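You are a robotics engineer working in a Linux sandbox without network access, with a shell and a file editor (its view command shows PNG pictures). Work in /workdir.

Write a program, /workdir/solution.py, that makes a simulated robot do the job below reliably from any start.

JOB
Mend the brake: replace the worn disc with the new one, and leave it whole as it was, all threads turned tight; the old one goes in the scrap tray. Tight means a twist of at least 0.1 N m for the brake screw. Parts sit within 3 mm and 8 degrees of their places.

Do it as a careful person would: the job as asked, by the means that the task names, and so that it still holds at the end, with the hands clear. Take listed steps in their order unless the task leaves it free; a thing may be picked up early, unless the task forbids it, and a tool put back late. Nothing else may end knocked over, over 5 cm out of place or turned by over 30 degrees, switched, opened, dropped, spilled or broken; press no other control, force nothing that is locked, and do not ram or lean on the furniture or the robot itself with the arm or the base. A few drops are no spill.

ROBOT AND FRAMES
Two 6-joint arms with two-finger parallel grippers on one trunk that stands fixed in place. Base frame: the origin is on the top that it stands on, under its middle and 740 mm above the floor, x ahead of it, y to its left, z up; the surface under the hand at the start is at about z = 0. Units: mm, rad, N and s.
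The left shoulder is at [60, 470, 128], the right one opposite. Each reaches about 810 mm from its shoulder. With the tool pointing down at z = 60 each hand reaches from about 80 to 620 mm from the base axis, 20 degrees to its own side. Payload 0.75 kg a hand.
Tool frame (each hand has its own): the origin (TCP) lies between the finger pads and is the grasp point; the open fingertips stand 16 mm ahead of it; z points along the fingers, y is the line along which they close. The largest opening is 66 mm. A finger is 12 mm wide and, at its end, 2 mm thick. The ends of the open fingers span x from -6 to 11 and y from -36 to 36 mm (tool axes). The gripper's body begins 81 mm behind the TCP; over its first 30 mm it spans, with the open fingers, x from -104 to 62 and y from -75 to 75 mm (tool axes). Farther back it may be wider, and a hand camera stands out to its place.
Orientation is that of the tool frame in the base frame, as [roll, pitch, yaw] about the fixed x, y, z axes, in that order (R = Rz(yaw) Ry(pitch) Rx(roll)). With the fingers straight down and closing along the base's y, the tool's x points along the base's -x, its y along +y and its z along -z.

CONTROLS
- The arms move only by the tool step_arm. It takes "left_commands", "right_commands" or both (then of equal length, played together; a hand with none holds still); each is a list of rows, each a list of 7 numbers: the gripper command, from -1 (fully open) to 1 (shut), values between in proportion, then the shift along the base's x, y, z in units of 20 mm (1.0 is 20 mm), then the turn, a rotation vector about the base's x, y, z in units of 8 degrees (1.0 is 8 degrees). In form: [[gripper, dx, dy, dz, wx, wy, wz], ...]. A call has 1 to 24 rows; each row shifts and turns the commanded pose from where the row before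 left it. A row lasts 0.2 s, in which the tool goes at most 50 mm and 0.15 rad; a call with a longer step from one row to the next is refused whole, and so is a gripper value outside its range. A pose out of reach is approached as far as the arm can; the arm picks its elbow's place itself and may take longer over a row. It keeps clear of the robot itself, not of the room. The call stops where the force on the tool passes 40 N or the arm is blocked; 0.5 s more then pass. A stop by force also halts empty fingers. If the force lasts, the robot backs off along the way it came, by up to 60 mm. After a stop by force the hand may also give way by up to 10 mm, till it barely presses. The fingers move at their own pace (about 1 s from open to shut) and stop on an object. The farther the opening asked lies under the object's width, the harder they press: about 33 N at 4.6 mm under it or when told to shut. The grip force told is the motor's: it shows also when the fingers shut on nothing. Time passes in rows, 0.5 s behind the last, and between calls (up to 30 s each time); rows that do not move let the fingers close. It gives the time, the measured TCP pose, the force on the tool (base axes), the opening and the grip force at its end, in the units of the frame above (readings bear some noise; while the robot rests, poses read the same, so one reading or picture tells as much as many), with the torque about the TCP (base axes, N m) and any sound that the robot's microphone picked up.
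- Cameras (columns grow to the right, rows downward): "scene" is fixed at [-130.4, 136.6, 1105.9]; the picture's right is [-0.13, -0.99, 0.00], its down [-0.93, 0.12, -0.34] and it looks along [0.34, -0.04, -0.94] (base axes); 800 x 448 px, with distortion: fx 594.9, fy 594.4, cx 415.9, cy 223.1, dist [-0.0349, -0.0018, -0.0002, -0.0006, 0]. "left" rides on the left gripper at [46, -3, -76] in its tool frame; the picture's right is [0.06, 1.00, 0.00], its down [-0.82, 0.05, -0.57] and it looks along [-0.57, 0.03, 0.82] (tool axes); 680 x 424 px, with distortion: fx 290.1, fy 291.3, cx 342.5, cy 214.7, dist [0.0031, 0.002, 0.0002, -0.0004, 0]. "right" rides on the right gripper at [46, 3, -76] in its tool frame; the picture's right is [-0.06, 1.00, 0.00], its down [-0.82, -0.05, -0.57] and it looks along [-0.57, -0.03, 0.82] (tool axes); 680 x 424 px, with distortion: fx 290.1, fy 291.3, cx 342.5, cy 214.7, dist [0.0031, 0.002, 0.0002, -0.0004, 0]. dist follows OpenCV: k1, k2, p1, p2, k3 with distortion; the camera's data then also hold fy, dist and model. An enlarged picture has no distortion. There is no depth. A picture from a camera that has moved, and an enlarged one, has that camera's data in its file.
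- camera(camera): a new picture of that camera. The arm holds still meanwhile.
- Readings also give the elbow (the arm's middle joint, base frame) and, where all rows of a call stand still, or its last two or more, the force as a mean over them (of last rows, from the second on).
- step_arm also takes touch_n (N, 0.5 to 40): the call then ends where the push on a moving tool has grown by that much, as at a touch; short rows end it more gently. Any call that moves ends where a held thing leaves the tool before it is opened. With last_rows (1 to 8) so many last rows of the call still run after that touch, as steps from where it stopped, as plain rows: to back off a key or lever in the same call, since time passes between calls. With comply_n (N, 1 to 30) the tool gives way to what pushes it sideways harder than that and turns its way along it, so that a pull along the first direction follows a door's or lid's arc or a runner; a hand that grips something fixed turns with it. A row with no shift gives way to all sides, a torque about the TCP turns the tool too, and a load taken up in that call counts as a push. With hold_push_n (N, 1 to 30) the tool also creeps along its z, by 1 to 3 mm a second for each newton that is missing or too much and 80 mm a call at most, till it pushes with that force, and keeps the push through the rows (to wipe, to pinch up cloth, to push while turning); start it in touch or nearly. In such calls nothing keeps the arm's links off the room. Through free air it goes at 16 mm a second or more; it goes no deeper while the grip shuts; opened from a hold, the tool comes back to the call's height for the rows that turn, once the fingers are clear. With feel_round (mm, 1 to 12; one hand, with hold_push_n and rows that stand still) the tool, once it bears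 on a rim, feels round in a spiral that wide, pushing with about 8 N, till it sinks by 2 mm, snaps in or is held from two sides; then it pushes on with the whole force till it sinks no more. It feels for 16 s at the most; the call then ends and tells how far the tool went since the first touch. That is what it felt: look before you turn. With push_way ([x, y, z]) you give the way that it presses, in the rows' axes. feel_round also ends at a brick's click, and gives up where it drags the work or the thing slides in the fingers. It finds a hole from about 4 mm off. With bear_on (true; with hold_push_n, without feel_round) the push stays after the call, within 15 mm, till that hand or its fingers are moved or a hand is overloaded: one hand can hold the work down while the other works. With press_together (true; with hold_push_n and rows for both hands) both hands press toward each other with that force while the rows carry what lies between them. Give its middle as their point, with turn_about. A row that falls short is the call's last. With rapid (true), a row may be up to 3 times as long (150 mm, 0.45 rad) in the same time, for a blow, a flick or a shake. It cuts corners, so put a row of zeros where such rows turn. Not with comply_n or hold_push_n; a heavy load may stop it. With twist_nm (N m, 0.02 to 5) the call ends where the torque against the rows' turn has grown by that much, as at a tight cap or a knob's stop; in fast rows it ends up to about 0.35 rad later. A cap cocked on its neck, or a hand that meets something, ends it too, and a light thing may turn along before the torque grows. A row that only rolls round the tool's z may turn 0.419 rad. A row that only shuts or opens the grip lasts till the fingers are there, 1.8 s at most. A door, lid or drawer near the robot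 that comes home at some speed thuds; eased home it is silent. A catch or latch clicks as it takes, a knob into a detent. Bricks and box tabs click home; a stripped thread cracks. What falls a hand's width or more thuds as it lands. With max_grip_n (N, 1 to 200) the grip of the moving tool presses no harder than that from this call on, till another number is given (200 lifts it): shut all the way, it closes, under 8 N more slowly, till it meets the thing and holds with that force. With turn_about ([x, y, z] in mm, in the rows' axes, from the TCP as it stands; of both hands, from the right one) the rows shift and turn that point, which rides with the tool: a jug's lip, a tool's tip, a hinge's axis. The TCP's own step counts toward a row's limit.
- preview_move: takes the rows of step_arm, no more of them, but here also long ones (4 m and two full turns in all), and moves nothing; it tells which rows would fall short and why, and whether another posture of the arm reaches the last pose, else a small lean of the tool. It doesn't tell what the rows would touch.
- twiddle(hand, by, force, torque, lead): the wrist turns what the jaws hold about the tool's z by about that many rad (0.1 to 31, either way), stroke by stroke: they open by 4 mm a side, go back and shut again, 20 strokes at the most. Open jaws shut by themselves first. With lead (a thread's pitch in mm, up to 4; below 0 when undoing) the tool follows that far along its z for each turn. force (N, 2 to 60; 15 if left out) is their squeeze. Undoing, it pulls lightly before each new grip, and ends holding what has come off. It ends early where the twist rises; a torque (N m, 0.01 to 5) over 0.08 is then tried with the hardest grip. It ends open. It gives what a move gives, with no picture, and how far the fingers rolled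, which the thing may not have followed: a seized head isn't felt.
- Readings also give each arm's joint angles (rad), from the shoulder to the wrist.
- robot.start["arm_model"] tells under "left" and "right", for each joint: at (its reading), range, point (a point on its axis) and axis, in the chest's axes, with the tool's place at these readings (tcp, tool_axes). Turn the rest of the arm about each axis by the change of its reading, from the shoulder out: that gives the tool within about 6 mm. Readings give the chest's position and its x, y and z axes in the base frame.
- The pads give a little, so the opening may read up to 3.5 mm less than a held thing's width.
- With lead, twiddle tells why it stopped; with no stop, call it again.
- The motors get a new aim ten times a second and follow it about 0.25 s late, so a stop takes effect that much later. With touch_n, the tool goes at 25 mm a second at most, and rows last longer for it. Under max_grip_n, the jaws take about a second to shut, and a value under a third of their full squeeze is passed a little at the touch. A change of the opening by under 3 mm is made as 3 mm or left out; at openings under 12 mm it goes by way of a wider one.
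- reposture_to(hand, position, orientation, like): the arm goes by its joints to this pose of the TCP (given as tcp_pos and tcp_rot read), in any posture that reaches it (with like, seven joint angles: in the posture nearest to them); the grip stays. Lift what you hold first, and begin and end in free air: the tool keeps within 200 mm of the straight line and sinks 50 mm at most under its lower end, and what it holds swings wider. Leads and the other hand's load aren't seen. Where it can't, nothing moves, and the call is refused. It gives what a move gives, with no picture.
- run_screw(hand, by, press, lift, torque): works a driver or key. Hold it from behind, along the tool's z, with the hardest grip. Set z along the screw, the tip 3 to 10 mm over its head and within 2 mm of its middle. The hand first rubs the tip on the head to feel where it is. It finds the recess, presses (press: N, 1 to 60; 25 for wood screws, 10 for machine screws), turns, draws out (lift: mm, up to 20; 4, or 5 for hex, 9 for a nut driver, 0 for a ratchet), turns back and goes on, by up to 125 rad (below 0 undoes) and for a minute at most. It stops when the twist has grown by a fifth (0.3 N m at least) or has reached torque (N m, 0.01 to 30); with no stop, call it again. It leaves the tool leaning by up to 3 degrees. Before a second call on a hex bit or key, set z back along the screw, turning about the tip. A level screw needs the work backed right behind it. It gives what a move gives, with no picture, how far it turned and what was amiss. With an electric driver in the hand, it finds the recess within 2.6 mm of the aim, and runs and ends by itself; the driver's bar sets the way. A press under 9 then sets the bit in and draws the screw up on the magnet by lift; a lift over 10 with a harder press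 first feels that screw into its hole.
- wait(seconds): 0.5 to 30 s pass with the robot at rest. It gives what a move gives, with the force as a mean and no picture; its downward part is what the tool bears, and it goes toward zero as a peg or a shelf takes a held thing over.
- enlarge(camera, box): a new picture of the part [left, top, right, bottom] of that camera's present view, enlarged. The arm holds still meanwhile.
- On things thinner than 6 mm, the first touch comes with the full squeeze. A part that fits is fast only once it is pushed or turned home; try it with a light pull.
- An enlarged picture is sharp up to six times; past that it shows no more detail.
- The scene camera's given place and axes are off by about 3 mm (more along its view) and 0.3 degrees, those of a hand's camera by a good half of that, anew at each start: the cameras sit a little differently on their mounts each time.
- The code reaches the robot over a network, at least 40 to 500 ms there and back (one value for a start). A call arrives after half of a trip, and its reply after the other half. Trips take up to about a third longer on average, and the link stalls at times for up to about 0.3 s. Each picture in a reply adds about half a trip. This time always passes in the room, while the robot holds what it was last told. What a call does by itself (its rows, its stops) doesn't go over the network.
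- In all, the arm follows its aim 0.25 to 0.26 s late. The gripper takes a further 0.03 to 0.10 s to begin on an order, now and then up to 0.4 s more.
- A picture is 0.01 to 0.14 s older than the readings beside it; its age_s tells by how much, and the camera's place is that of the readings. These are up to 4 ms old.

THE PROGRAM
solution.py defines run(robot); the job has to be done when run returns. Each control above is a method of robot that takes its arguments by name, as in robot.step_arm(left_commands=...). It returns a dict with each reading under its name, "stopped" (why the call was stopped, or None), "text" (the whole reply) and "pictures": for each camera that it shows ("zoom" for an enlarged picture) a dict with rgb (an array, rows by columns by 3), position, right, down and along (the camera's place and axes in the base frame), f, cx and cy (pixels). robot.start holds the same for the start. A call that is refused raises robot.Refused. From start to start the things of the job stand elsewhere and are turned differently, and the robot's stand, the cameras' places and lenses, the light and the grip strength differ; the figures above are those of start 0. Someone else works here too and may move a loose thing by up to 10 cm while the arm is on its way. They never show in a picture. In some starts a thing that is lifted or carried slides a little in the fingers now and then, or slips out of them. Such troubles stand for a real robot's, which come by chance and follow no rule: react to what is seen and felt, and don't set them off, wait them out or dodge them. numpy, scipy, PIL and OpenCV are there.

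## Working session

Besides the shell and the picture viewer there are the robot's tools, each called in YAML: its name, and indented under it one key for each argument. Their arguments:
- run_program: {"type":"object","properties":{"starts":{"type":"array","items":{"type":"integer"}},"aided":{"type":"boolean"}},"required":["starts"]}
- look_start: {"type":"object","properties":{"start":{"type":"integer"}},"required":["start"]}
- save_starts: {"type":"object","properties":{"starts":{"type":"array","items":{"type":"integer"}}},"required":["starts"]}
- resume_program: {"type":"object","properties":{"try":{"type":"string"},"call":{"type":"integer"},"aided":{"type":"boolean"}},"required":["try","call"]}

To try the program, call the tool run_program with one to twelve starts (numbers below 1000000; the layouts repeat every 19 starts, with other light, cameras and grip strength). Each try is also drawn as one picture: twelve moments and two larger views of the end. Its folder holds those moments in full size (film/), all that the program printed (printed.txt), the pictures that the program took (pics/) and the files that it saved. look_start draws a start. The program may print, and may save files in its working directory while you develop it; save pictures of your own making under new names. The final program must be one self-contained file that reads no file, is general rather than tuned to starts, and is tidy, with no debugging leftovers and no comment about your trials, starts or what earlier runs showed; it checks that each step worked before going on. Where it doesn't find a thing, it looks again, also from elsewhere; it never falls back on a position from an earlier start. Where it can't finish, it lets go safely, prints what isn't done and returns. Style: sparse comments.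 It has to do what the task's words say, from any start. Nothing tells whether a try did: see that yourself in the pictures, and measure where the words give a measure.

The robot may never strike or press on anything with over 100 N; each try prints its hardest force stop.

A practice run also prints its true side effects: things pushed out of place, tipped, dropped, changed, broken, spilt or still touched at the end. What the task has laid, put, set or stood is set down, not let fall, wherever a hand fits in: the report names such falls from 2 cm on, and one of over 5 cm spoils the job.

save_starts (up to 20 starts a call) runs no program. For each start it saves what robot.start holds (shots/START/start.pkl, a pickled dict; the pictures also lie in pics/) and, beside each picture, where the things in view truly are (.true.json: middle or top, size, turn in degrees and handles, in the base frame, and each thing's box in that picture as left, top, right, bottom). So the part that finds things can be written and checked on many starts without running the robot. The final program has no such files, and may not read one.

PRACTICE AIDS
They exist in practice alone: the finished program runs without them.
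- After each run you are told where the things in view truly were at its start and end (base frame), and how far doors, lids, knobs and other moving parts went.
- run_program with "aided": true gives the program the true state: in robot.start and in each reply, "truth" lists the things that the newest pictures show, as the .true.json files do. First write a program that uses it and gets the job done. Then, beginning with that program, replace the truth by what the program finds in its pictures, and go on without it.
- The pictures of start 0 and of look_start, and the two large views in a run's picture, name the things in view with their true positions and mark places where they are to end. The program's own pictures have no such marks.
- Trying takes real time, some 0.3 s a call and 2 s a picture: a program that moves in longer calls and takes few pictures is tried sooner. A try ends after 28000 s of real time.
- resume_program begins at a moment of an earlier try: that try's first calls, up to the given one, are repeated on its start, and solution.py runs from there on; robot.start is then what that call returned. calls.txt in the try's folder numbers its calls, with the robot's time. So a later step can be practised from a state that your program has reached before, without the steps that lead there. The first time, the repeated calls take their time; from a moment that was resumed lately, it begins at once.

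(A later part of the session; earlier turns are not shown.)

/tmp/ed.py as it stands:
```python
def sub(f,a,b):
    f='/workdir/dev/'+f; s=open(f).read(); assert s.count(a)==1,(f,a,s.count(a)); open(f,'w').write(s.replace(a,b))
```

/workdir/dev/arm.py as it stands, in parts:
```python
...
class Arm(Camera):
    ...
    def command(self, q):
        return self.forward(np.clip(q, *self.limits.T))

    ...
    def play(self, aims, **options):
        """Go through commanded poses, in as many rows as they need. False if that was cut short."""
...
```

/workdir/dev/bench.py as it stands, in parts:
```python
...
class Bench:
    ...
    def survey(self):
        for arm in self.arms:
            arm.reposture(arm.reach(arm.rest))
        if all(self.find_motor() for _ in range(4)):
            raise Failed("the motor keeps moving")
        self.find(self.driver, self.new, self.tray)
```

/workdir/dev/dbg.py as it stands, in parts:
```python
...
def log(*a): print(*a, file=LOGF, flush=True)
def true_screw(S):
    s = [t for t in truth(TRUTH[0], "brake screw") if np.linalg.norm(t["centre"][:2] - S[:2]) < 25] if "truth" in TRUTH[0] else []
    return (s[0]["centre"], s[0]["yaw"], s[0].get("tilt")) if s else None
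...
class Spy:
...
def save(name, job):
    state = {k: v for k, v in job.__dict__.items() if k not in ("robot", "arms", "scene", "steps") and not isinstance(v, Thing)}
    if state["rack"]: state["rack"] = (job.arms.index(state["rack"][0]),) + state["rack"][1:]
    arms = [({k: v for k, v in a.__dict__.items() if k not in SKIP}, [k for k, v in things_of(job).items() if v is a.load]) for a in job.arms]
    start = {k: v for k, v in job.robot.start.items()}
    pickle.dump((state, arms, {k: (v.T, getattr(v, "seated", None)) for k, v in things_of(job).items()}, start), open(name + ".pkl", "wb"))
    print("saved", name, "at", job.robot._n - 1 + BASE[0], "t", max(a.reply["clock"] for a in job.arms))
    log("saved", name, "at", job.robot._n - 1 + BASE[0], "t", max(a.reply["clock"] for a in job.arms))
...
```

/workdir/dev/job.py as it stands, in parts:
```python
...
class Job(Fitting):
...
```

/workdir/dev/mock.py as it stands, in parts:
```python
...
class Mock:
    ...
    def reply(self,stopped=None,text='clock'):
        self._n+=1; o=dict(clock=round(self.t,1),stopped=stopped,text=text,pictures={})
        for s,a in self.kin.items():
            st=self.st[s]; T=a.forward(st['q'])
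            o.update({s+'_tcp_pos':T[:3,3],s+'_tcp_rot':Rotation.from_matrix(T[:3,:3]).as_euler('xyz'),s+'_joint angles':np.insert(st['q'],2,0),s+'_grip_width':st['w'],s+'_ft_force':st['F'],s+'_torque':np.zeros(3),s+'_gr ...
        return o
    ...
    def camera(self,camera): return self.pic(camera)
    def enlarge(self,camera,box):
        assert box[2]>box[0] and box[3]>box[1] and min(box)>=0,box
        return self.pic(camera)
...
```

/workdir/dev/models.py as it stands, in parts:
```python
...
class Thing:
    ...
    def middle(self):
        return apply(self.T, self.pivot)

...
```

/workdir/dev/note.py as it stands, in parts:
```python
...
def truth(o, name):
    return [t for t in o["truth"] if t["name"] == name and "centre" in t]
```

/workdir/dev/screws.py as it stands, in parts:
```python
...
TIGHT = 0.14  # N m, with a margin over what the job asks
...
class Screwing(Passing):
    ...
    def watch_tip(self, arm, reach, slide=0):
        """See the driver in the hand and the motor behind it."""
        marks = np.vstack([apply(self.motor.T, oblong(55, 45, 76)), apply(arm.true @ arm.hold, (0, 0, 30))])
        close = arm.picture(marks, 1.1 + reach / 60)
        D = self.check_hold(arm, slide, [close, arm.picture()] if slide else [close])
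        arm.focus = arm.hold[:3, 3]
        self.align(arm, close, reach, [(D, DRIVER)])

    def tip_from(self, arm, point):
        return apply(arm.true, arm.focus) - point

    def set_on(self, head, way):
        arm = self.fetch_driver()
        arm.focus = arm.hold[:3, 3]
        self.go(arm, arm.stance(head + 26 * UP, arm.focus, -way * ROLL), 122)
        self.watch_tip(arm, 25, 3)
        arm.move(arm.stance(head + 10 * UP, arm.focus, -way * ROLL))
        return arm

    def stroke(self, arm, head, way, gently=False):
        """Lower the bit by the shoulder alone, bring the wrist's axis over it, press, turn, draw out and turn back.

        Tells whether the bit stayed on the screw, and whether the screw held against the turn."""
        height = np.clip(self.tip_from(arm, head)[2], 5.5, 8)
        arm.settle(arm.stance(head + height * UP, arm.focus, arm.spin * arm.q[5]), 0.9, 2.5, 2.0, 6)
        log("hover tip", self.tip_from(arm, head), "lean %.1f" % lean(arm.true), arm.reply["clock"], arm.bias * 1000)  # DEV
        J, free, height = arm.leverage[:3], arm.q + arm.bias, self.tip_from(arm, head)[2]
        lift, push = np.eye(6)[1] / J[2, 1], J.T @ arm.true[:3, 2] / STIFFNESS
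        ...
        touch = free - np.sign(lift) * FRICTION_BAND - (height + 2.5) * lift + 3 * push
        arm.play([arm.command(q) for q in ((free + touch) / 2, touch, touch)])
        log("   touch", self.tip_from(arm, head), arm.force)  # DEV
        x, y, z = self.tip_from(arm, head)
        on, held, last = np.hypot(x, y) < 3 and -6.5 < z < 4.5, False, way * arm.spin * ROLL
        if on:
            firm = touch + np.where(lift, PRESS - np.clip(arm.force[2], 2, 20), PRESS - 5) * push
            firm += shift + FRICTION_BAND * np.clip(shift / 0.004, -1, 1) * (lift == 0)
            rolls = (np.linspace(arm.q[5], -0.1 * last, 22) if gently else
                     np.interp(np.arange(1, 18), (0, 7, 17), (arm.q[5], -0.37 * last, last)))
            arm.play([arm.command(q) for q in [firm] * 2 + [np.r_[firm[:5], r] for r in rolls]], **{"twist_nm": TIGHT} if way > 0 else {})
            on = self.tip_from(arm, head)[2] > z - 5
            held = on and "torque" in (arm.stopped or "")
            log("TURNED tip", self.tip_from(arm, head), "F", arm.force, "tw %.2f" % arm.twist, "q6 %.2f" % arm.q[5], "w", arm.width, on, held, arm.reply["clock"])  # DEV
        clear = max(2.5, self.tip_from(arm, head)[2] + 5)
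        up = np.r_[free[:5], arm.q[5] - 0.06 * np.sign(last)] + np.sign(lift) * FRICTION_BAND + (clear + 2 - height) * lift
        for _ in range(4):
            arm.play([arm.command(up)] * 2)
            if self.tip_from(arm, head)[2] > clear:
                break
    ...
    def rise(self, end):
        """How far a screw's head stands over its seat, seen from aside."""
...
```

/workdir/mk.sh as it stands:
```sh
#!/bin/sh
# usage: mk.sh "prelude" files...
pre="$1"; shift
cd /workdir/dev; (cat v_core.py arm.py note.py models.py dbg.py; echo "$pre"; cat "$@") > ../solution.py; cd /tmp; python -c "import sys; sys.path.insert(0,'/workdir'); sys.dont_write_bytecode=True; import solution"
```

```bash
cd /workdir
python - <<'E'
import sys; sys.path.insert(0,'/tmp')
from ed import sub
sub('screws.py','''            rolls = (np.linspace(arm.q[5], -0.1 * last, 22) if gently else
                     np.interp(np.arange(1, 18), (0, 7, 17), (arm.q[5], -0.37 * last, last)))
            arm.play([arm.command(q) for q in [firm] * 2 + [np.r_[firm[:5], r] for r in rolls]], **{"twist_nm": TIGHT} if way > 0 else {})
''','''            (gently or self.whirl)(arm, firm, last)
''')
sub('screws.py','''    def stroke(self, arm''','''    def whirl(self, arm, firm, last):
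        rolls = np.interp(np.arange(1, 18), (0, 7, 17), (arm.q[5], -0.37 * last, last))
        arm.play([arm.command(q) for q in [firm] * 2 + [np.r_[firm[:5], r] for r in rolls]])

    def stroke(self, arm''')
E
cat > dev/x28.py <<'E'

def run(robot):
    robot = Spy(robot)
    job = Job(robot)
    job.survey()
    x, y = job.motor.middle[:2]
    case = int(np.argmin([np.hypot(x - a, y - b) for a, b in [(253,-59),(189,-62),(230,48),(240,-23),(189,84),(179,-75)]]))
    log("case", case)
    def tr(head):
        o = job.robot.enlarge(camera=arm.side, box=[240, 100, 440, 225])
        o = job.robot.camera(camera=arm.side) if not true_screw(head) else o
        m = truth(o, "joint motor")
        return true_screw(head), m and (m[0]["centre"], m[0]["yaw"])
    def stepper(head, step, limit, span=9, back=0.0, every=3):
        def go(arm, firm, last):
            q = firm.copy(); q[5] = arm.q[5]; s = np.sign(last)
            arm.play([arm.command(firm)] * 2)
            for n in range(int(span / step)):
                q[5] += s * step
                if abs(q[5]) > 2.95 and q[5] * s > 0: break
                arm.play([arm.command(q)])
                log("  step %.2f lag %.3f tw %.2f" % (arm.q[5], q[5] - arm.q[5], arm.twist), "w", arm.width, "F", arm.force, "z %.1f" % job.tip_from(arm, head)[2], tr(head) if n % every == 0 or abs(arm.twist) > 0.2 else "", [l for l in arm.reply["text"].split("\n") if "sound" in l or "crack" in l])
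                if abs(arm.twist) > limit: break
        return go
    def slow(head, pace, nm, first=0.0):
        def go(arm, firm, last):
            r0 = arm.q[5]; s = np.sign(last)
            arm.play([arm.command(firm)] * 2)
            if first:
                arm.play([arm.command(np.r_[firm[:5], r0 + s * a]) for a in (0.4, 0.8, 1.2, 1.6, 2.0, 2.0)])
                log("   fwd", tr(head))
                arm.play([arm.command(np.r_[firm[:5], r0 + s * (2.0 - a)]) for a in np.arange(0.2, first, 0.2)])
                log("   back tw %.2f" % arm.twist, tr(head)); r0 = arm.q[5]
            arm.play([arm.command(np.r_[firm[:5], r]) for r in np.arange(r0, last, s * pace)[1:]], twist_nm=nm)
            log("   slow", pace, nm, arm.stopped, "q6 %.2f" % arm.q[5], [l for l in arm.reply["text"].split("\n") if not l.startswith(("left_", "right_", "clock", "chest", "left joints allow", "right joints allow"))])
        return go
    def do(head, way, how=False):
        job.watch_tip(arm, 0)
        job.stroke(arm, head, way, how)
        log("      truth", tr(head))
    head = job.head(1)
    arm = job.set_on(head, 1 if case in (0, 2, 4) else -1)
    save("set", job)
    log("      truth", tr(head))
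    if case in (0, 2, 4):
        do(head, 1, stepper(head, 0.1, (0.5, 0, 0.9, 0, 0.35)[case]))
        arm = job.set_on(head, -1)
        do(head, -1, stepper(head, 0.15, 1.0, 4.0, every=4))
    for k in range(5):
        do(job.head(1, 0.75 * k), -1)
    head = job.head(1, 4)
    locked = 0
    for k in range(6):
        do(head, -1, slow(head, 0.14, 0.25, (1.0, 1.4, 0, 0.8, 0, 1.8)[k] if case in (1, 2, 3) else 0))
        locked += "torque" in str(LOG[-1]["text"]) 
    job.rise(1)
    arm = job.set_on(head, 1)
    for k in range(4):
        do(job.head(1, 4 - 0.75 * k), 1)
    for k in range(3):
        do(job.head(1, 0.5), 1, stepper(job.head(1, 0.5), 0.2, 0.3, every=4) if case % 2 else slow(job.head(1, 0.5), 0.12, 0.15))
    job.rise(1)
E
./mk.sh "" bench.py screws.py parts.py job.py x28.py
```

```text
(no output)
```

run_program:
  starts: [1,2,6,11,12,17]
  aided: true

```text
start 1: the program ran to its end; ended at 404 s after 332 calls; force stops 0; side effects: br driver is still touched; picture: runs/063_start1/film.png
truly, at the start (base frame, mm): joint motor middle [253.0, -59.0, 52.0], turned -100.0 degrees; new disc middle [9.0, 98.0, 10.0], turned -153.0 degrees; pressure plate middle [253.0, -59.0, 88.0], turned -100.0 degrees; green magnet housing middle [253.0, -59.0, 102.0], turned -100.0 degrees; brake screw middle [259.0, -26.0, 96.0], turned -100.0 degrees; brake screw middle [248.0, -93.0, 96.0], turned -100.0 degrees; scrap tray top [133.0, -247.0, 4.0], turned -110.0 degrees; brake leaflet middle [470.0, 19.0, 133.0], turned -83.0 degrees; cross screwdriver middle [205.0, 253.0, 24.0], turned -78.0 degrees; scrap tray middle [133.0, -247.0, 15.0], turned -110.0 degrees; repair board middle [127.0, 236.0, 9.0], turned -78.0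 degrees
truly, at the end (base frame, mm): joint motor middle [253.0, -59.0, 52.0], turned -100.0 degrees; new disc middle [9.0, 98.0, 10.0], turned -153.0 degrees; pressure plate middle [253.0, -59.0, 88.0], turned -100.0 degrees; green magnet housing middle [253.0, -59.0, 102.0], turned -100.0 degrees; brake screw middle [259.0, -26.0, 96.0], turned -12.0 degrees; brake screw middle [248.0, -93.0, 96.0], turned -99.0 degrees; scrap tray top [133.0, -247.0, 4.0], turned -110.0 degrees; cross screwdriver middle [215.0, -138.0, 239.0], turned 38.0 degrees; scrap tray middle [133.0, -247.0, 15.0], turned -110.0 degrees; brake leaflet middle [470.0, 19.0, 133.0], turned -83.0 degrees; repair board middle [127.0, 236.0, 9.0], turned -78.0 degrees; red hose plug middle [147.0, 692.0, 16.0], turned 0.0 degrees
saved set at 67 t 94.9
   !! 237.2 stopped in row 9 (right hand): the torque grew by the amount asked; the commanded pose is now the measured one []
   !! 247.1 stopped in row 10 (right hand): the torque grew by the amount asked; the commanded pose is now the measured one []
   !! 257.3 stopped in row 11 (right hand): the torque grew by the amount asked; the commanded pose is now the measured one []
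   !! 267.7 stopped in row 12 (right hand): the torque grew by the amount asked; the commanded pose is now the measured one []
   !! 278.7 stopped in row 13 (right hand): the torque grew by the amount asked; the commanded pose is now the measured one []
   !! 286.6 stopped in row 3 (right hand): the torque grew by the amount asked; the commanded pose is now the measured one []
   !! 372.3 stopped in row 17 (right hand): the torque grew by the amount asked; the commanded pose is now the measured one []
   !! 386.9 stopped in row 17 (right hand): the torque grew by the amount asked; the commanded pose is now the measured one []
   !! 395.5 stopped in row 5 (right hand): the torque grew by the amount asked; the commanded pose is now the measured one []

start 2: the program ran to its end; ended at 412 s after 322 calls; force stops 0; side effects: br driver is still touched; picture: runs/063_start2/film.png
truly, at the start (base frame, mm): joint motor middle [189.0, -62.0, 52.0], turned -55.0 degrees; pressure plate middle [189.0, -62.0, 88.0], turned -55.0 degrees; green magnet housing middle [189.0, -62.0, 102.0], turned -55.0 degrees; brake screw middle [170.0, -34.0, 96.0], turned -55.0 degrees; brake screw middle [208.0, -89.0, 96.0], turned -55.0 degrees; worn disc middle [189.0, -62.0, 80.0], turned -55.0 degrees; scrap tray top [137.0, -269.0, 4.0], turned -99.0 degrees; cross screwdriver middle [231.0, 270.0, 24.0], turned -74.0 degrees; scrap tray middle [137.0, -269.0, 15.0], turned -99.0 degrees; repair board middle [154.0, 248.0, 9.0], turned -74.0 degrees
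truly, at the end (base frame, mm): joint motor middle [189.0, -61.0, 52.0], turned -55.0 degrees; new disc middle [77.0, 192.0, 13.0], turned -90.0 degrees; pressure plate middle [189.0, -61.0, 88.0], turned -55.0 degrees; green magnet housing middle [189.0, -61.0, 102.0], turned -55.0 degrees; brake screw middle [170.0, -34.0, 96.0], turned -19.0 degrees; brake screw middle [208.0, -89.0, 96.0], turned -55.0 degrees; worn disc middle [189.0, -61.0, 80.0], turned -55.0 degrees; scrap tray top [137.0, -269.0, 4.0], turned -99.0 degrees; cross screwdriver middle [146.0, -154.0, 232.0], turned 106.0 degrees; scrap tray middle [137.0, -269.0, 15.0], turned -99.0 degrees; repair board middle [154.0, 248.0, 9.0], turned -74.0 degrees; brake leaflet middle [472.0, 24.0, 133.0], turned -80.0 degrees
saved set at 75 t 108.3

start 6: the program ran to its end; ended at 565 s after 468 calls; force stops 0; side effects: br driver is still touched; picture: runs/063_start6/film.png
truly, at the start (base frame, mm): joint motor middle [230.0, 48.0, 52.0], turned 139.0 degrees; new disc middle [227.0, -175.0, 13.0], turned -97.0 degrees; pressure plate middle [230.0, 48.0, 88.0], turned 139.0 degrees; green magnet housing middle [230.0, 48.0, 102.0], turned 139.0 degrees; brake screw middle [256.0, 26.0, 96.0], turned 139.0 degrees; brake screw middle [204.0, 70.0, 96.0], turned 139.0 degrees; worn disc middle [230.0, 48.0, 80.0], turned 139.0 degrees; scrap tray top [172.0, 226.0, 4.0], turned 83.0 degrees; repair board middle [163.0, -236.0, 9.0], turned 69.0 degrees; scrap tray middle [172.0, 226.0, 15.0], turned 83.0 degrees; cross screwdriver middle [88.0, -208.0, 24.0], turned 69.0 degrees
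truly, at the end (base frame, mm): joint motor middle [223.0, 46.0, 52.0], turned 143.0 degrees; new disc middle [227.0, -175.0, 13.0], turned -97.0 degrees; pressure plate middle [223.0, 46.0, 88.0], turned 143.0 degrees; green magnet housing middle [223.0, 46.0, 102.0], turned 143.0 degrees; brake screw middle [250.0, 25.0, 96.0], turned 143.0 degrees; brake screw middle [196.0, 66.0, 96.0], turned 111.0 degrees; worn disc middle [223.0, 46.0, 80.0], turned 143.0 degrees; scrap tray top [172.0, 226.0, 4.0], turned 83.0 degrees; cross screwdriver middle [158.0, 185.0, 234.0], turned 4.0 degrees; scrap tray middle [172.0, 226.0, 15.0], turned 83.0 degrees; yellow hose plug middle [276.0, -692.0, 16.0], turned 180.0 degrees; blue hose plug middle [235.0, -692.0, 16.0], turned 180.0 degrees; brake leaflet middle [-173.0, 11.0, 133.0], turned 94.0 degrees; repair board middle [163.0, -236.0, 9.0], turned 69.0 degrees; green hose plug middle [194.0, -692.0, 16.0], turned 180.0 degrees; red hose plug middle [153.0, -692.0, 16.0], turned 180.0 degrees
saved set at 71 t 103.4
   !! 310.6 stopped in row 9 (left hand): the torque grew by the amount asked; the commanded pose is now the measured one []
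   !! 343.6 stopped in row 7 (left hand): the torque grew by the amount asked; the commanded pose is now the measured one []
   !! 361.9 stopped in row 14 (left hand): the torque grew by the amount asked; the commanded pose is now the measured one []
   !! 542.0 stopped in row 24 (left hand): the torque grew by the amount asked; the commanded pose is now the measured one []
   !! 556.6 stopped in row 13 (left hand): the torque grew by the amount asked; the commanded pose is now the measured one []

start 11: the program ran to its end; ended at 427 s after 338 calls; force stops 0; side effects: br driver is still touched; picture: runs/063_start11/film.png
truly, at the start (base frame, mm): joint motor middle [240.0, -23.0, 52.0], turned -45.0 degrees; new disc middle [97.0, 243.0, 13.0], turned 160.0 degrees; pressure plate middle [240.0, -23.0, 88.0], turned -45.0 degrees; green magnet housing middle [240.0, -23.0, 102.0], turned -45.0 degrees; brake screw middle [216.0, 0.0, 96.0], turned -45.0 degrees; brake screw middle [264.0, -47.0, 96.0], turned -45.0 degrees; scrap tray top [112.0, -242.0, 4.0], turned -67.0 degrees; brake leaflet middle [443.0, -17.0, 133.0], turned -87.0 degrees; cross screwdriver middle [232.0, 262.0, 24.0], turned -81.0 degrees; repair board middle [153.0, 249.0, 9.0], turned -81.0 degrees; scrap tray middle [112.0, -242.0, 15.0], turned -67.0 degrees
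truly, at the end (base frame, mm): joint motor middle [240.0, -23.0, 52.0], turned -45.0 degrees; new disc middle [97.0, 243.0, 13.0], turned 160.0 degrees; pressure plate middle [240.0, -23.0, 88.0], turned -45.0 degrees; green magnet housing middle [240.0, -23.0, 102.0], turned -45.0 degrees; brake screw middle [216.0, 0.0, 96.0], turned -45.0 degrees; brake screw middle [264.0, -47.0, 96.0], turned 12.0 degrees; worn disc middle [240.0, -23.0, 80.0], turned -45.0 degrees; scrap tray top [112.0, -242.0, 4.0], turned -67.0 degrees; cross screwdriver middle [207.0, -165.0, 231.0], turned -121.0 degrees; scrap tray middle [112.0, -242.0, 15.0], turned -67.0 degrees; brake leaflet middle [443.0, -17.0, 133.0], turned -87.0 degrees; repair board middle [153.0, 249.0, 9.0], turned -81.0 degrees
saved set at 66 t 98.9
   !! 207.2 stopped in row 10 (right hand): the torque grew by the amount asked; the commanded pose is now the measured one []
   !! 242.4 stopped in row 8 (right hand): the torque grew by the amount asked; the commanded pose is now the measured one []

start 12: the program ran to its end; ended at 456 s after 344 calls; force stops 0; side effects: br driver is still touched; picture: runs/063_start12/film.png
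truly, at the start (base frame, mm): joint motor middle [189.0, 84.0, 52.0], turned 120.0 degrees; new disc middle [290.0, -132.0, 13.0], turned -2.0 degrees; pressure plate middle [189.0, 84.0, 88.0], turned 120.0 degrees; green magnet housing middle [189.0, 84.0, 102.0], turned 120.0 degrees; brake screw middle [206.0, 55.0, 96.0], turned 120.0 degrees; brake screw middle [172.0, 113.0, 96.0], turned 120.0 degrees; worn disc middle [189.0, 84.0, 80.0], turned 120.0 degrees; scrap tray top [178.0, 250.0, 4.0], turned 93.0 degrees; yellow hose plug middle [276.0, -692.0, 16.0], turned 180.0 degrees; scrap tray middle [178.0, 250.0, 15.0], turned 93.0 degrees; repair board middle [170.0, -233.0, 9.0], turned 93.0 degrees; cross screwdriver middle [90.0, -238.0, 24.0], turned 93.0 degrees
truly, at the end (base frame, mm): joint motor middle [189.0, 84.0, 52.0], turned 120.0 degrees; new disc middle [290.0, -132.0, 13.0], turned -2.0 degrees; pressure plate middle [189.0, 84.0, 88.0], turned 120.0 degrees; green magnet housing middle [189.0, 84.0, 102.0], turned 120.0 degrees; brake screw middle [206.0, 55.0, 96.0], turned 120.0 degrees; brake screw middle [172.0, 113.0, 96.0], turned 150.0 degrees; worn disc middle [189.0, 84.0, 80.0], turned 120.0 degrees; scrap tray top [178.0, 250.0, 4.0], turned 93.0 degrees; cross screwdriver middle [130.0, 233.0, 235.0], turned 48.0 degrees; scrap tray middle [178.0, 250.0, 15.0], turned 93.0 degrees; yellow hose plug middle [276.0, -692.0, 16.0], turned 180.0 degrees; blue hose plug middle [235.0, -692.0, 16.0], turned 180.0 degrees; repair board middle [170.0, -233.0, 9.0], turned 93.0 degrees; green hose plug middle [194.0, -692.0, 16.0], turned 180.0 degrees; red hose plug middle [153.0, -692.0, 16.0], turned 180.0 degrees; brake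 leaflet middle [-180.0, -8.0, 133.0], turned 96.0 degrees
saved set at 78 t 131.4
   !! 262.6 stopped in row 10 (left hand): the torque grew by the amount asked; the commanded pose is now the measured one []
   !! 273.8 stopped in row 11 (left hand): the torque grew by the amount asked; the commanded pose is now the measured one []
   !! 287.9 stopped in row 11 (left hand): the torque grew by the amount asked; the commanded pose is now the measured one []
   !! 302.1 stopped in row 13 (left hand): the torque grew by the amount asked; the commanded pose is now the measured one []
   !! 313.4 stopped in row 12 (left hand): the torque grew by the amount asked; the commanded pose is now the measured one []
   !! 326.8 stopped in row 13 (left hand): the torque grew by the amount asked; the commanded pose is now the measured one []
   !! 438.8 stopped in row 6 (left hand): the torque grew by the amount asked; the commanded pose is now the measured one []
   !! 447.9 stopped in row 6 (left hand): the torque grew by the amount asked; the commanded pose is now the measured one []

start 17: the program ran to its end; ended at 394 s after 327 calls; force stops 0; side effects: br driver is still touched; picture: runs/063_start17/film.png
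truly, at the start (base frame, mm): joint motor middle [179.0, -75.0, 52.0], turned -58.0 degrees; new disc middle [12.0, 89.0, 9.0], turned -27.0 degrees; pressure plate middle [179.0, -75.0, 88.0], turned -58.0 degrees; green magnet housing middle [179.0, -75.0, 102.0], turned -58.0 degrees; brake screw middle [161.0, -46.0, 96.0], turned -58.0 degrees; brake screw middle [197.0, -104.0, 96.0], turned -58.0 degrees; scrap tray top [122.0, -278.0, 4.0], turned -94.0 degrees; scrap tray middle [122.0, -278.0, 15.0], turned -94.0 degrees; cross screwdriver middle [223.0, 231.0, 24.0], turned -88.0 degrees; repair board middle [143.0, 228.0, 9.0], turned -88.0 degrees; green hose plug middle [106.0, 692.0, 16.0], turned 0.0 degrees
truly, at the end (base frame, mm): joint motor middle [179.0, -75.0, 52.0], turned -58.0 degrees; new disc middle [12.0, 89.0, 9.0], turned -27.0 degrees; pressure plate middle [179.0, -75.0, 88.0], turned -58.0 degrees; green magnet housing middle [179.0, -75.0, 102.0], turned -58.0 degrees; brake screw middle [161.0, -46.0, 96.0], turned -58.0 degrees; brake screw middle [197.0, -103.0, 96.0], turned -162.0 degrees; worn disc middle [179.0, -75.0, 80.0], turned -58.0 degrees; scrap tray top [122.0, -278.0, 4.0], turned -94.0 degrees; cross screwdriver middle [164.0, -218.0, 235.0], turned 122.0 degrees; scrap tray middle [122.0, -278.0, 15.0], turned -94.0 degrees; brake leaflet middle [429.0, -27.0, 133.0], turned -95.0 degrees; repair board middle [143.0, 228.0, 9.0], turned -88.0 degrees; red hose plug middle [147.0, 692.0, 16.0], turned 0.0 degrees; green hose plug middle [106.0, 692.0, 16.0], turned 0.0 degrees
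saved set at 64 t 98.9
   !! 188.9 stopped in row 9 (right hand): the torque grew by the amount asked; the commanded pose is now the measured one []
   !! 198.4 stopped in row 11 (right hand): the torque grew by the amount asked; the commanded pose is now the measured one []
   !! 208.0 stopped in row 12 (right hand): the torque grew by the amount asked; the commanded pose is now the measured one []
   !! 218.8 stopped in row 13 (right hand): the torque grew by the amount asked; the commanded pose is now the measured one []
   !! 231.2 stopped in row 14 (right hand): the torque grew by the amount asked; the commanded pose is now the measured one []
```

```bash
cd /workdir; for s in 6 2; do echo == $s; grep "step\|truth\|slow\|fwd\|back\|RISE" runs/063_start$s/log.txt | sed 's/F \[[^]]*\]//; s/\[\]//; s/\.0\b//g; s/stopped in.*asked.*one/STOP/' | cut -c1-135 | head -120; done
```

```text
== 6
      truth (([204, 70, 96], 139, 0), ([230, 48, 52], 139))
  step 2.81 lag -0.009 tw -0.03 w 24.4  z 0 (([204, 70, 96], 138, 0), ([230, 48, 52], 139)) 
  step 2.70 lag -0.005 tw 0.01 w 24.4  z 0.3  
  step 2.60 lag -0.004 tw -0.02 w 24.4  z 0.2  
  step 2.51 lag -0.013 tw -0.02 w 24.4  z 0.2 (([204, 70, 96], 138, 0), ([230, 48, 52], 139)) 
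  step 2.41 lag -0.008 tw -0.08 w 24.4  z 0.1  
  step 2.31 lag -0.010 tw -0.06 w 24.4  z 0.2  
  step 2.21 lag -0.007 tw -0.07 w 24.4  z 0.2 (([204, 70, 96], 138, 0), ([230, 48, 52], 139)) 
  step 2.10 lag -0.005 tw -0.05 w 24.4  z 0.2  
  step 2.01 lag -0.007 tw -0.02 w 24.4  z 0.2  
  step 1.91 lag -0.009 tw 0.03 w 24.4  z 0.1 (([204, 70, 96], 138, 0), ([230, 48, 52], 139)) 
  step 1.81 lag -0.007 tw 0.02 w 24.4  z -0.3  
  step 1.71 lag -0.012 tw -0.09 w 24.4  z -0.9  
  step 1.61 lag -0.009 tw -0.12 w 24.4  z -0.9 (([204, 70, 96], 138, 0), ([230, 48, 52], 139)) 
  step 1.51 lag -0.009 tw -0.17 w 24.4  z -0.9  
  step 1.41 lag -0.013 tw -0.18 w 24.4  z -0.9  
  step 1.32 lag -0.019 tw -0.26 w 24.4  z -0.8 (([204, 70, 96], 123, 0), ([230, 48, 52], 139)) 
  step 1.22 lag -0.019 tw -0.31 w 24.4  z -0.8 (([204, 70, 96], 118, 0), ([230, 48, 52], 139)) 
  step 1.12 lag -0.020 tw -0.40 w 24.4  z -0.8 (([204, 70, 96], 112, 0), ([230, 48, 52], 139)) 
  step 1.02 lag -0.021 tw -0.47 w 24.4  z -0.7 (([204, 70, 96], 106, 0), ([230, 48, 52], 139)) 
  step 0.92 lag -0.026 tw -0.52 w 24.4  z -0.7 (([204, 70, 96], 101, 0), ([230, 48, 52], 139)) 
  step 0.82 lag -0.025 tw -0.64 w 24.4  z -0.7 (([204, 70, 96], 95, 0), ([230, 48, 52], 139)) 
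  step 0.73 lag -0.030 tw -0.70 w 24.4  z -0.7 (([204, 70, 96], 90, 0), ([230, 48, 52], 139)) 
  step 0.63 lag -0.032 tw -0.77 w 24.4  z -0.7 (([204, 70, 96], 84, 0), ([230, 48, 52], 139)) 
  step 0.53 lag -0.033 tw -0.77 w 24.8  z -0.9 (([204, 70, 96], 81, 0), ([230, 48, 52], 139)) 
  step 0.43 lag -0.032 tw -0.70 w 25.2  z -1.4 (([204, 70, 96], 80, 0), ([230, 48, 52], 139)) 
  step 0.33 lag -0.028 tw -0.65 w 25.5  z -1.7 (([204, 70, 96], 80, 0), ([230, 48, 52], 139)) 
  step 0.22 lag -0.022 tw -0.54 w 25.5  z -1.5 (([204, 70, 96], 79, 0), ([230, 48, 52], 139)) 
  step 0.12 lag -0.020 tw -0.48 w 25.5  z -1.6 (([204, 70, 96], 79, 0), ([230, 48, 52], 139)) 
  step 0.02 lag -0.024 tw -0.61 w 25.5  z -2 (([204, 70, 96], 79, 0), ([230, 48, 52], 139)) 
  step -0.07 lag -0.031 tw -0.77 w 25.5  z -2.2 (([204, 70, 96], 78, 0), ([230, 48, 52], 139)) 
  step -0.17 lag -0.033 tw -0.79 w 25.9  z -2.5 (([204, 70, 96], 76, 0), ([230, 48, 52], 139)) 
  step -0.28 lag -0.025 tw -0.62 w 26.3  z -2.4 (([204, 70, 96], 76, 0), ([230, 48, 52], 139)) 
  step -0.38 lag -0.025 tw -0.59 w 25.9  z -2.3 (([204, 70, 96], 76, 0), ([230, 48, 52], 139)) 
  step -0.48 lag -0.025 tw -0.56 w 25.5  z -2.3 (([204, 70, 96], 76, 0), ([230, 48, 52], 139)) 
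  step -0.58 lag -0.021 tw -0.39 w 25.2  z -2.3 (([204, 70, 96], 75, 0), ([230, 48, 52], 139)) 
  step -0.68 lag -0.023 tw -0.57 w 24.4  z -2.4 (([204, 70, 96], 75, 0), ([230, 48, 52], 139)) 
  step -0.77 lag -0.032 tw -0.94 w 24.4  z -2.4 (([204, 70, 96], 74, 0), ([230, 48, 52], 139)) 
      truth (([204, 70, 96], 74, 0), ([230, 48, 52], 139))
  step -2.75 lag 0.008 tw 0.09 w 24.4  z -1.6 (([204, 70, 96], 74, 0), ([230, 48, 52], 139)) 
  step -2.59 lag -0.000 tw 0.00 w 24.4  z -1.6  
  step -2.45 lag 0.004 tw 0.04 w 24.4  z -1.7  
  step -2.30 lag 0.007 tw 0.12 w 24.4  z -2.6  
  step -2.15 lag 0.005 tw 0.17 w 24.4  z -2.5 (([204, 70, 96], 74, 0), ([230, 48, 52], 139)) 
  step -2.02 lag 0.027 tw 0.74 w 24.4  z -2.4 (([204, 70, 96], 76, 0), ([230, 48, 52], 139)) 
  step -1.87 lag 0.022 tw 0.65 w 24.4  z -2.4 (([204, 70, 96], 85, 0), ([230, 48, 52], 139)) 
  step -1.72 lag 0.025 tw 0.56 w 24.4  z -2.5 (([204, 70, 96], 93, 0), ([230, 48, 52], 139)) 
  step -1.56 lag 0.016 tw 0.49 w 24.4  z -2.5 (([204, 70, 96], 103, 0), ([230, 48, 52], 139)) 
  step -1.40 lag 0.010 tw 0.41 w 24.4  z -2.3 (([204, 70, 96], 112, 0), ([230, 48, 52], 139)) 
  step -1.26 lag 0.013 tw 0.32 w 24.4  z -2.3 (([204, 70, 96], 120, 0), ([230, 48, 52], 139)) 
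  step -1.10 lag 0.008 tw 0.23 w 24.4  z -2.5 (([204, 70, 96], 129, 0), ([230, 48, 52], 139)) 
  step -0.95 lag 0.004 tw 0.13 w 24.4  z -2.5 (([204, 70, 96], 138, 0), ([230, 48, 52], 139)) 
  step -0.80 lag 0.004 tw 0.12 w 24.4  z -2.7  
  step -0.65 lag 0.005 tw 0.06 w 24.4  z -2.7  
  step -0.50 lag 0.008 tw 0.09 w 24.4  z -2.4  
  step -0.35 lag 0.005 tw 0.10 w 24.4  z -2.4 (([204, 70, 96], 172, 0), ([230, 48, 52], 139)) 
  step -0.20 lag 0.008 tw 0.13 w 24.4  z -2.4  
  step -0.05 lag 0.007 tw 0.10 w 24.4  z -2.3  
  step 0.11 lag 0.001 tw 0.10 w 24.4  z -2.3  
  step 0.25 lag 0.004 tw 0.09 w 24.4  z -2.4 (([204, 70, 96], -153, 0), ([230, 48, 52], 139)) 
  step 0.41 lag 0.001 tw 0.09 w 24.4  z -2.4  
  step 0.55 lag 0.003 tw 0.08 w 24.4  z -2.3  
  step 0.70 lag 0.002 tw 0.11 w 24.4  z -2.3  
  step 0.85 lag 0.006 tw 0.07 w 24.4  z -2.4 (([204, 70, 96], -119, 0), ([230, 48, 52], 139)) 
  step 1.00 lag 0.003 tw 0.07 w 24.4  z -2.4  
      truth (([204, 70, 96], -109, 0), ([230, 48, 52], 139))
      truth (([204, 70, 97], -175, 0), ([230, 48, 52], 139))
      truth (([204, 70, 98], 95, 0), ([230, 48, 52], 139))
      truth (([204, 70, 99], 5, 0), ([230, 48, 52], 139))
      truth (([204, 70, 99], -84, 0), ([230, 48, 52], 139))
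      truth (([204, 70, 100], 180, 0), ([230, 48, 52], 139))
   fwd (([204, 70, 100], 172, 0), ([230, 48, 52], 139))
   back tw -0.03 (([204, 70, 100], 128, 0), ([230, 48, 52], 139))
   slow 0.14 0.25 None q6 2.80 
      truth (([204, 70, 100], 28, 0), ([230, 48, 52], 139))
   fwd (([204, 70, 100], 88, 0), ([230, 48, 52], 139))
   back tw -0.00 (([204, 70, 100], 20, 0), ([230, 48, 52], 139))
   slow 0.14 0.25 None q6 2.83 
      truth (([204, 70, 100], -50, 0), ([230, 48, 52], 139))
   slow 0.14 0.25 STOP']
      truth (([204, 70, 100], -74, 0), ([230, 48, 52], 139))
   fwd (([204, 70, 100], -70, 0), ([230, 48, 52], 139))
   back tw -0.12 (([204, 70, 100], -113, 0), ([230, 48, 52], 139))
   slow 0.14 0.25 None q6 2.79 
      truth (([204, 70, 100], 114, 0), ([230, 48, 52], 139))
   slow 0.14 0.25 STOP']
      truth (([204, 70, 100], 118, 0), ([230, 48, 52], 139))
   fwd (([201, 66, 100], 130, 0), ([229, 48, 52], 148))
   back tw -0.34 (([197, 67, 100], 51, 0), ([224, 46, 52], 143))
   slow 0.14 0.25 STOP']
      truth (([197, 65, 100], 153, 19), ([223, 46, 52], 143))
RISE [-0.    0.05  3.5 ] 0.52 14 ([197, 65, 100], 153, 19) 370.7
      truth (([196, 66, 99], -148, 0), ([223, 46, 52], 143))
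      truth (([196, 66, 98], -61, 0), ([223, 46, 52], 143))
      truth (([196, 66, 98], 29, 0), ([223, 46, 52], 143))
      truth (([196, 66, 97], 119, 0), ([223, 46, 52], 143))
   slow 0.12 0.15 None q6 -2.88 
      truth (([196, 66, 96], -150, 0), ([223, 46, 52], 143))
   slow 0.12 0.15 STOP']
      truth (([196, 66, 96], 121, 0), ([223, 46, 52], 143))
   slow 0.12 0.15 STOP']
      truth (([196, 66, 96], 111, 0), ([223, 46, 52], 143))
RISE [ 0.05 -0.02  0.04] 0.90 26 ([196, 66, 96], 111, 0) 564.4
== 2
      truth (([170, -34, 96], -55, 0), ([189, -62, 52], -55))
      truth (([170, -34, 97], -107, 0), ([189, -62, 52], -55))
      truth (([170, -34, 98], 164, 0), ([189, -62, 52], -55))
      truth (([170, -34, 98], 73, 0), ([189, -61, 52], -55))
      truth (([170, -34, 99], 43, 0), ([189, -61, 52], -55))
      truth (([169, -34, 100], -20, 0), ([189, -61, 52], -55))
   fwd (([170, -34, 100], -33, 0), ([189, -61, 52], -55))
   back tw -0.09 (([170, -34, 100], -76, 0), ([189, -61, 52], -55))
   slow 0.14 0.25 None q6 -2.78 
      truth (([170, -34, 100], -157, 0), ([189, -61, 52], -55))
   fwd (([169, -34, 100], -44, 0), ([189, -61, 52], -55))
   back tw -0.06 (([170, -34, 100], -111, 0), ([189, -61, 52], -55))
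   slow 0.14 0.25 None q6 -2.81 
      truth (([170, -33, 100], 165, 0), ([189, -61, 52], -55))
   slow 0.14 0.25 None q6 -2.83 
      truth (([169, -33, 100], 132, 0), ([189, -61, 52], -55))
   fwd (([170, -34, 100], -114, 1), ([189, -61, 52], -55))
   back tw -0.10 (([170, -34, 100], -159, 0), ([189, -61, 52], -55))
   slow 0.14 0.25 None q6 -2.78 
      truth (([170, -33, 100], 96, 0), ([189, -61, 52], -55))
   slow 0.14 0.25 None q6 -2.83 
      truth (([170, -33, 100], 61, 0), ([189, -61, 52], -55))
   fwd (([170, -34, 100], 175, 0), ([189, -61, 52], -55))
   back tw -0.06 (([170, -34, 100], 84, 0), ([189, -61, 52], -55))
   slow 0.14 0.25 None q6 -2.80 
      truth (([170, -33, 100], 28, 0), ([189, -61, 52], -55))
RISE [ 0.13 -0.01  4.37] 0.82 23 ([170, -33, 100], 28, 0) 293.1
      truth (([170, -34, 99], 56, 0), ([189, -61, 52], -55))
      truth (([170, -34, 98], 85, 0), ([189, -61, 52], -55))
      truth (([170, -34, 97], 127, 0), ([189, -61, 52], -55))
      truth (([170, -34, 96], -143, 0), ([189, -61, 52], -55))
  step -2.69 lag 0.006 tw -0.12 w 25.5  z -2.3 (([170, -34, 96], -143, 0), ([189, -61, 52], -55)) 
  step -2.49 lag 0.004 tw -0.08 w 25.5  z -2.3  
  step -2.29 lag 0.004 tw -0.08 w 25.5  z -2.3  
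  step -2.09 lag 0.000 tw -0.12 w 25.5  z -2.3  
  step -1.89 lag 0.002 tw -0.10 w 25.5  z -2.3 (([170, -34, 96], -147, 0), ([189, -61, 52], -55)) 
  step -1.69 lag 0.002 tw -0.07 w 25.5  z -3.1  
  step -1.49 lag 0.005 tw -0.07 w 25.5  z -3.1  
  step -1.28 lag -0.002 tw -0.09 w 25.5  z -3.1  
  step -1.09 lag 0.006 tw -0.06 w 25.5  z -3.1 (([170, -34, 96], 173, 0), ([189, -61, 52], -55)) 
  step -0.88 lag -0.003 tw -0.09 w 25.5  z -3.1  
  step -0.69 lag 0.001 tw -0.10 w 25.5  z -3.2  
  step -0.49 lag 0.003 tw -0.12 w 25.5  z -3.2  
  step -0.29 lag 0.002 tw -0.08 w 25.5  z -3.2 (([170, -34, 96], 128, 0), ([189, -61, 52], -55)) 
  step -0.09 lag 0.005 tw -0.11 w 25.5  z -3.3  
  step 0.11 lag 0.002 tw -0.12 w 25.5  z -3.3  
  step 0.31 lag 0.004 tw -0.08 w 25.5  z -3.3  
  step 0.51 lag 0.001 tw -0.11 w 25.5  z -3.4 (([170, -34, 96], 82, 0), ([189, -61, 52], -55)) 
  step 0.71 lag 0.004 tw -0.12 w 25.5  z -3.4  
  step 0.92 lag -0.002 tw -0.09 w 25.5  z -3.5  
  step 1.11 lag 0.001 tw -0.07 w 25.5  z -3.6  
  step 1.31 lag 0.000 tw -0.11 w 25.5  z -3.6 (([170, -34, 96], 36, 0), ([189, -61, 52], -55)) 
  step 1.51 lag -0.001 tw -0.05 w 25.5  z -3.6  
  step 1.71 lag 0.002 tw -0.09 w 25.5  z -3.6  
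  step 1.91 lag 0.004 tw -0.12 w 25.5  z -3.7  
  step 2.11 lag 0.008 tw -0.18 w 25.5  z -3.7 (([170, -34, 96], 0, 0), ([189, -61, 52], -55)) 
  step 2.31 lag 0.008 tw -0.35 w 25.5  z -3.8 (([170, -34, 96], -11, 0), ([189, -61, 52], -55)) 
      truth (([170, -34, 96], -11, 0), ([189, -61, 52], -55))
  step -2.68 lag 0.004 tw -0.04 w 25.5  z -3.1 (([170, -34, 96], -11, 0), ([189, -61, 52], -55)) 
  step -2.48 lag 0.001 tw -0.08 w 25.5  z -3.7  
  step -2.29 lag 0.014 tw -0.40 w 25.5  z -3.7 (([170, -34, 96], -18, 0), ([189, -61, 52], -55)) 
      truth (([170, -34, 96], -18, 0), ([189, -61, 52], -55))
  step -2.68 lag -0.002 tw -0.08 w 25.5  z -0.9 (([170, -34, 96], -18, 0), ([189, -61, 52], -55)) 
  step -2.48 lag 0.004 tw -0.12 w 25.5  z -0.9  
  step -2.28 lag -0.002 tw -0.11 w 25.5  z -0.9  
  step -2.08 lag -0.002 tw -0.08 w 25.5  z -2.8  
  step -1.88 lag -0.001 tw -0.11 w 25.5  z -2.8 (([170, -34, 96], -18, 0), ([189, -61, 52], -55)) 
  step -1.68 lag -0.001 tw -0.05 w 25.5  z -2.9  
  step -1.48 lag 0.002 tw -0.05 w 25.5  z -2.9  
  step -1.28 lag 0.001 tw -0.06 w 25.5  z -2.8  
  step -1.07 lag -0.005 tw -0.10 w 25.5  z -2.8 (([170, -34, 96], -18, 0), ([189, -61, 52], -55)) 
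  step -0.88 lag 0.002 tw -0.09 w 25.5  z -4  
  step -0.69 lag 0.012 tw -0.43 w 25.5  z -3.9 (([170, -34, 96], -19, 0), ([189, -61, 52], -55)) 
      truth (([170, -34, 96], -19, 0), ([189, -61, 52], -55))
RISE [ 0.01  0.05 -0.1 ] 0.83 25 ([170, -34, 96], -19, 0) 411.5
```

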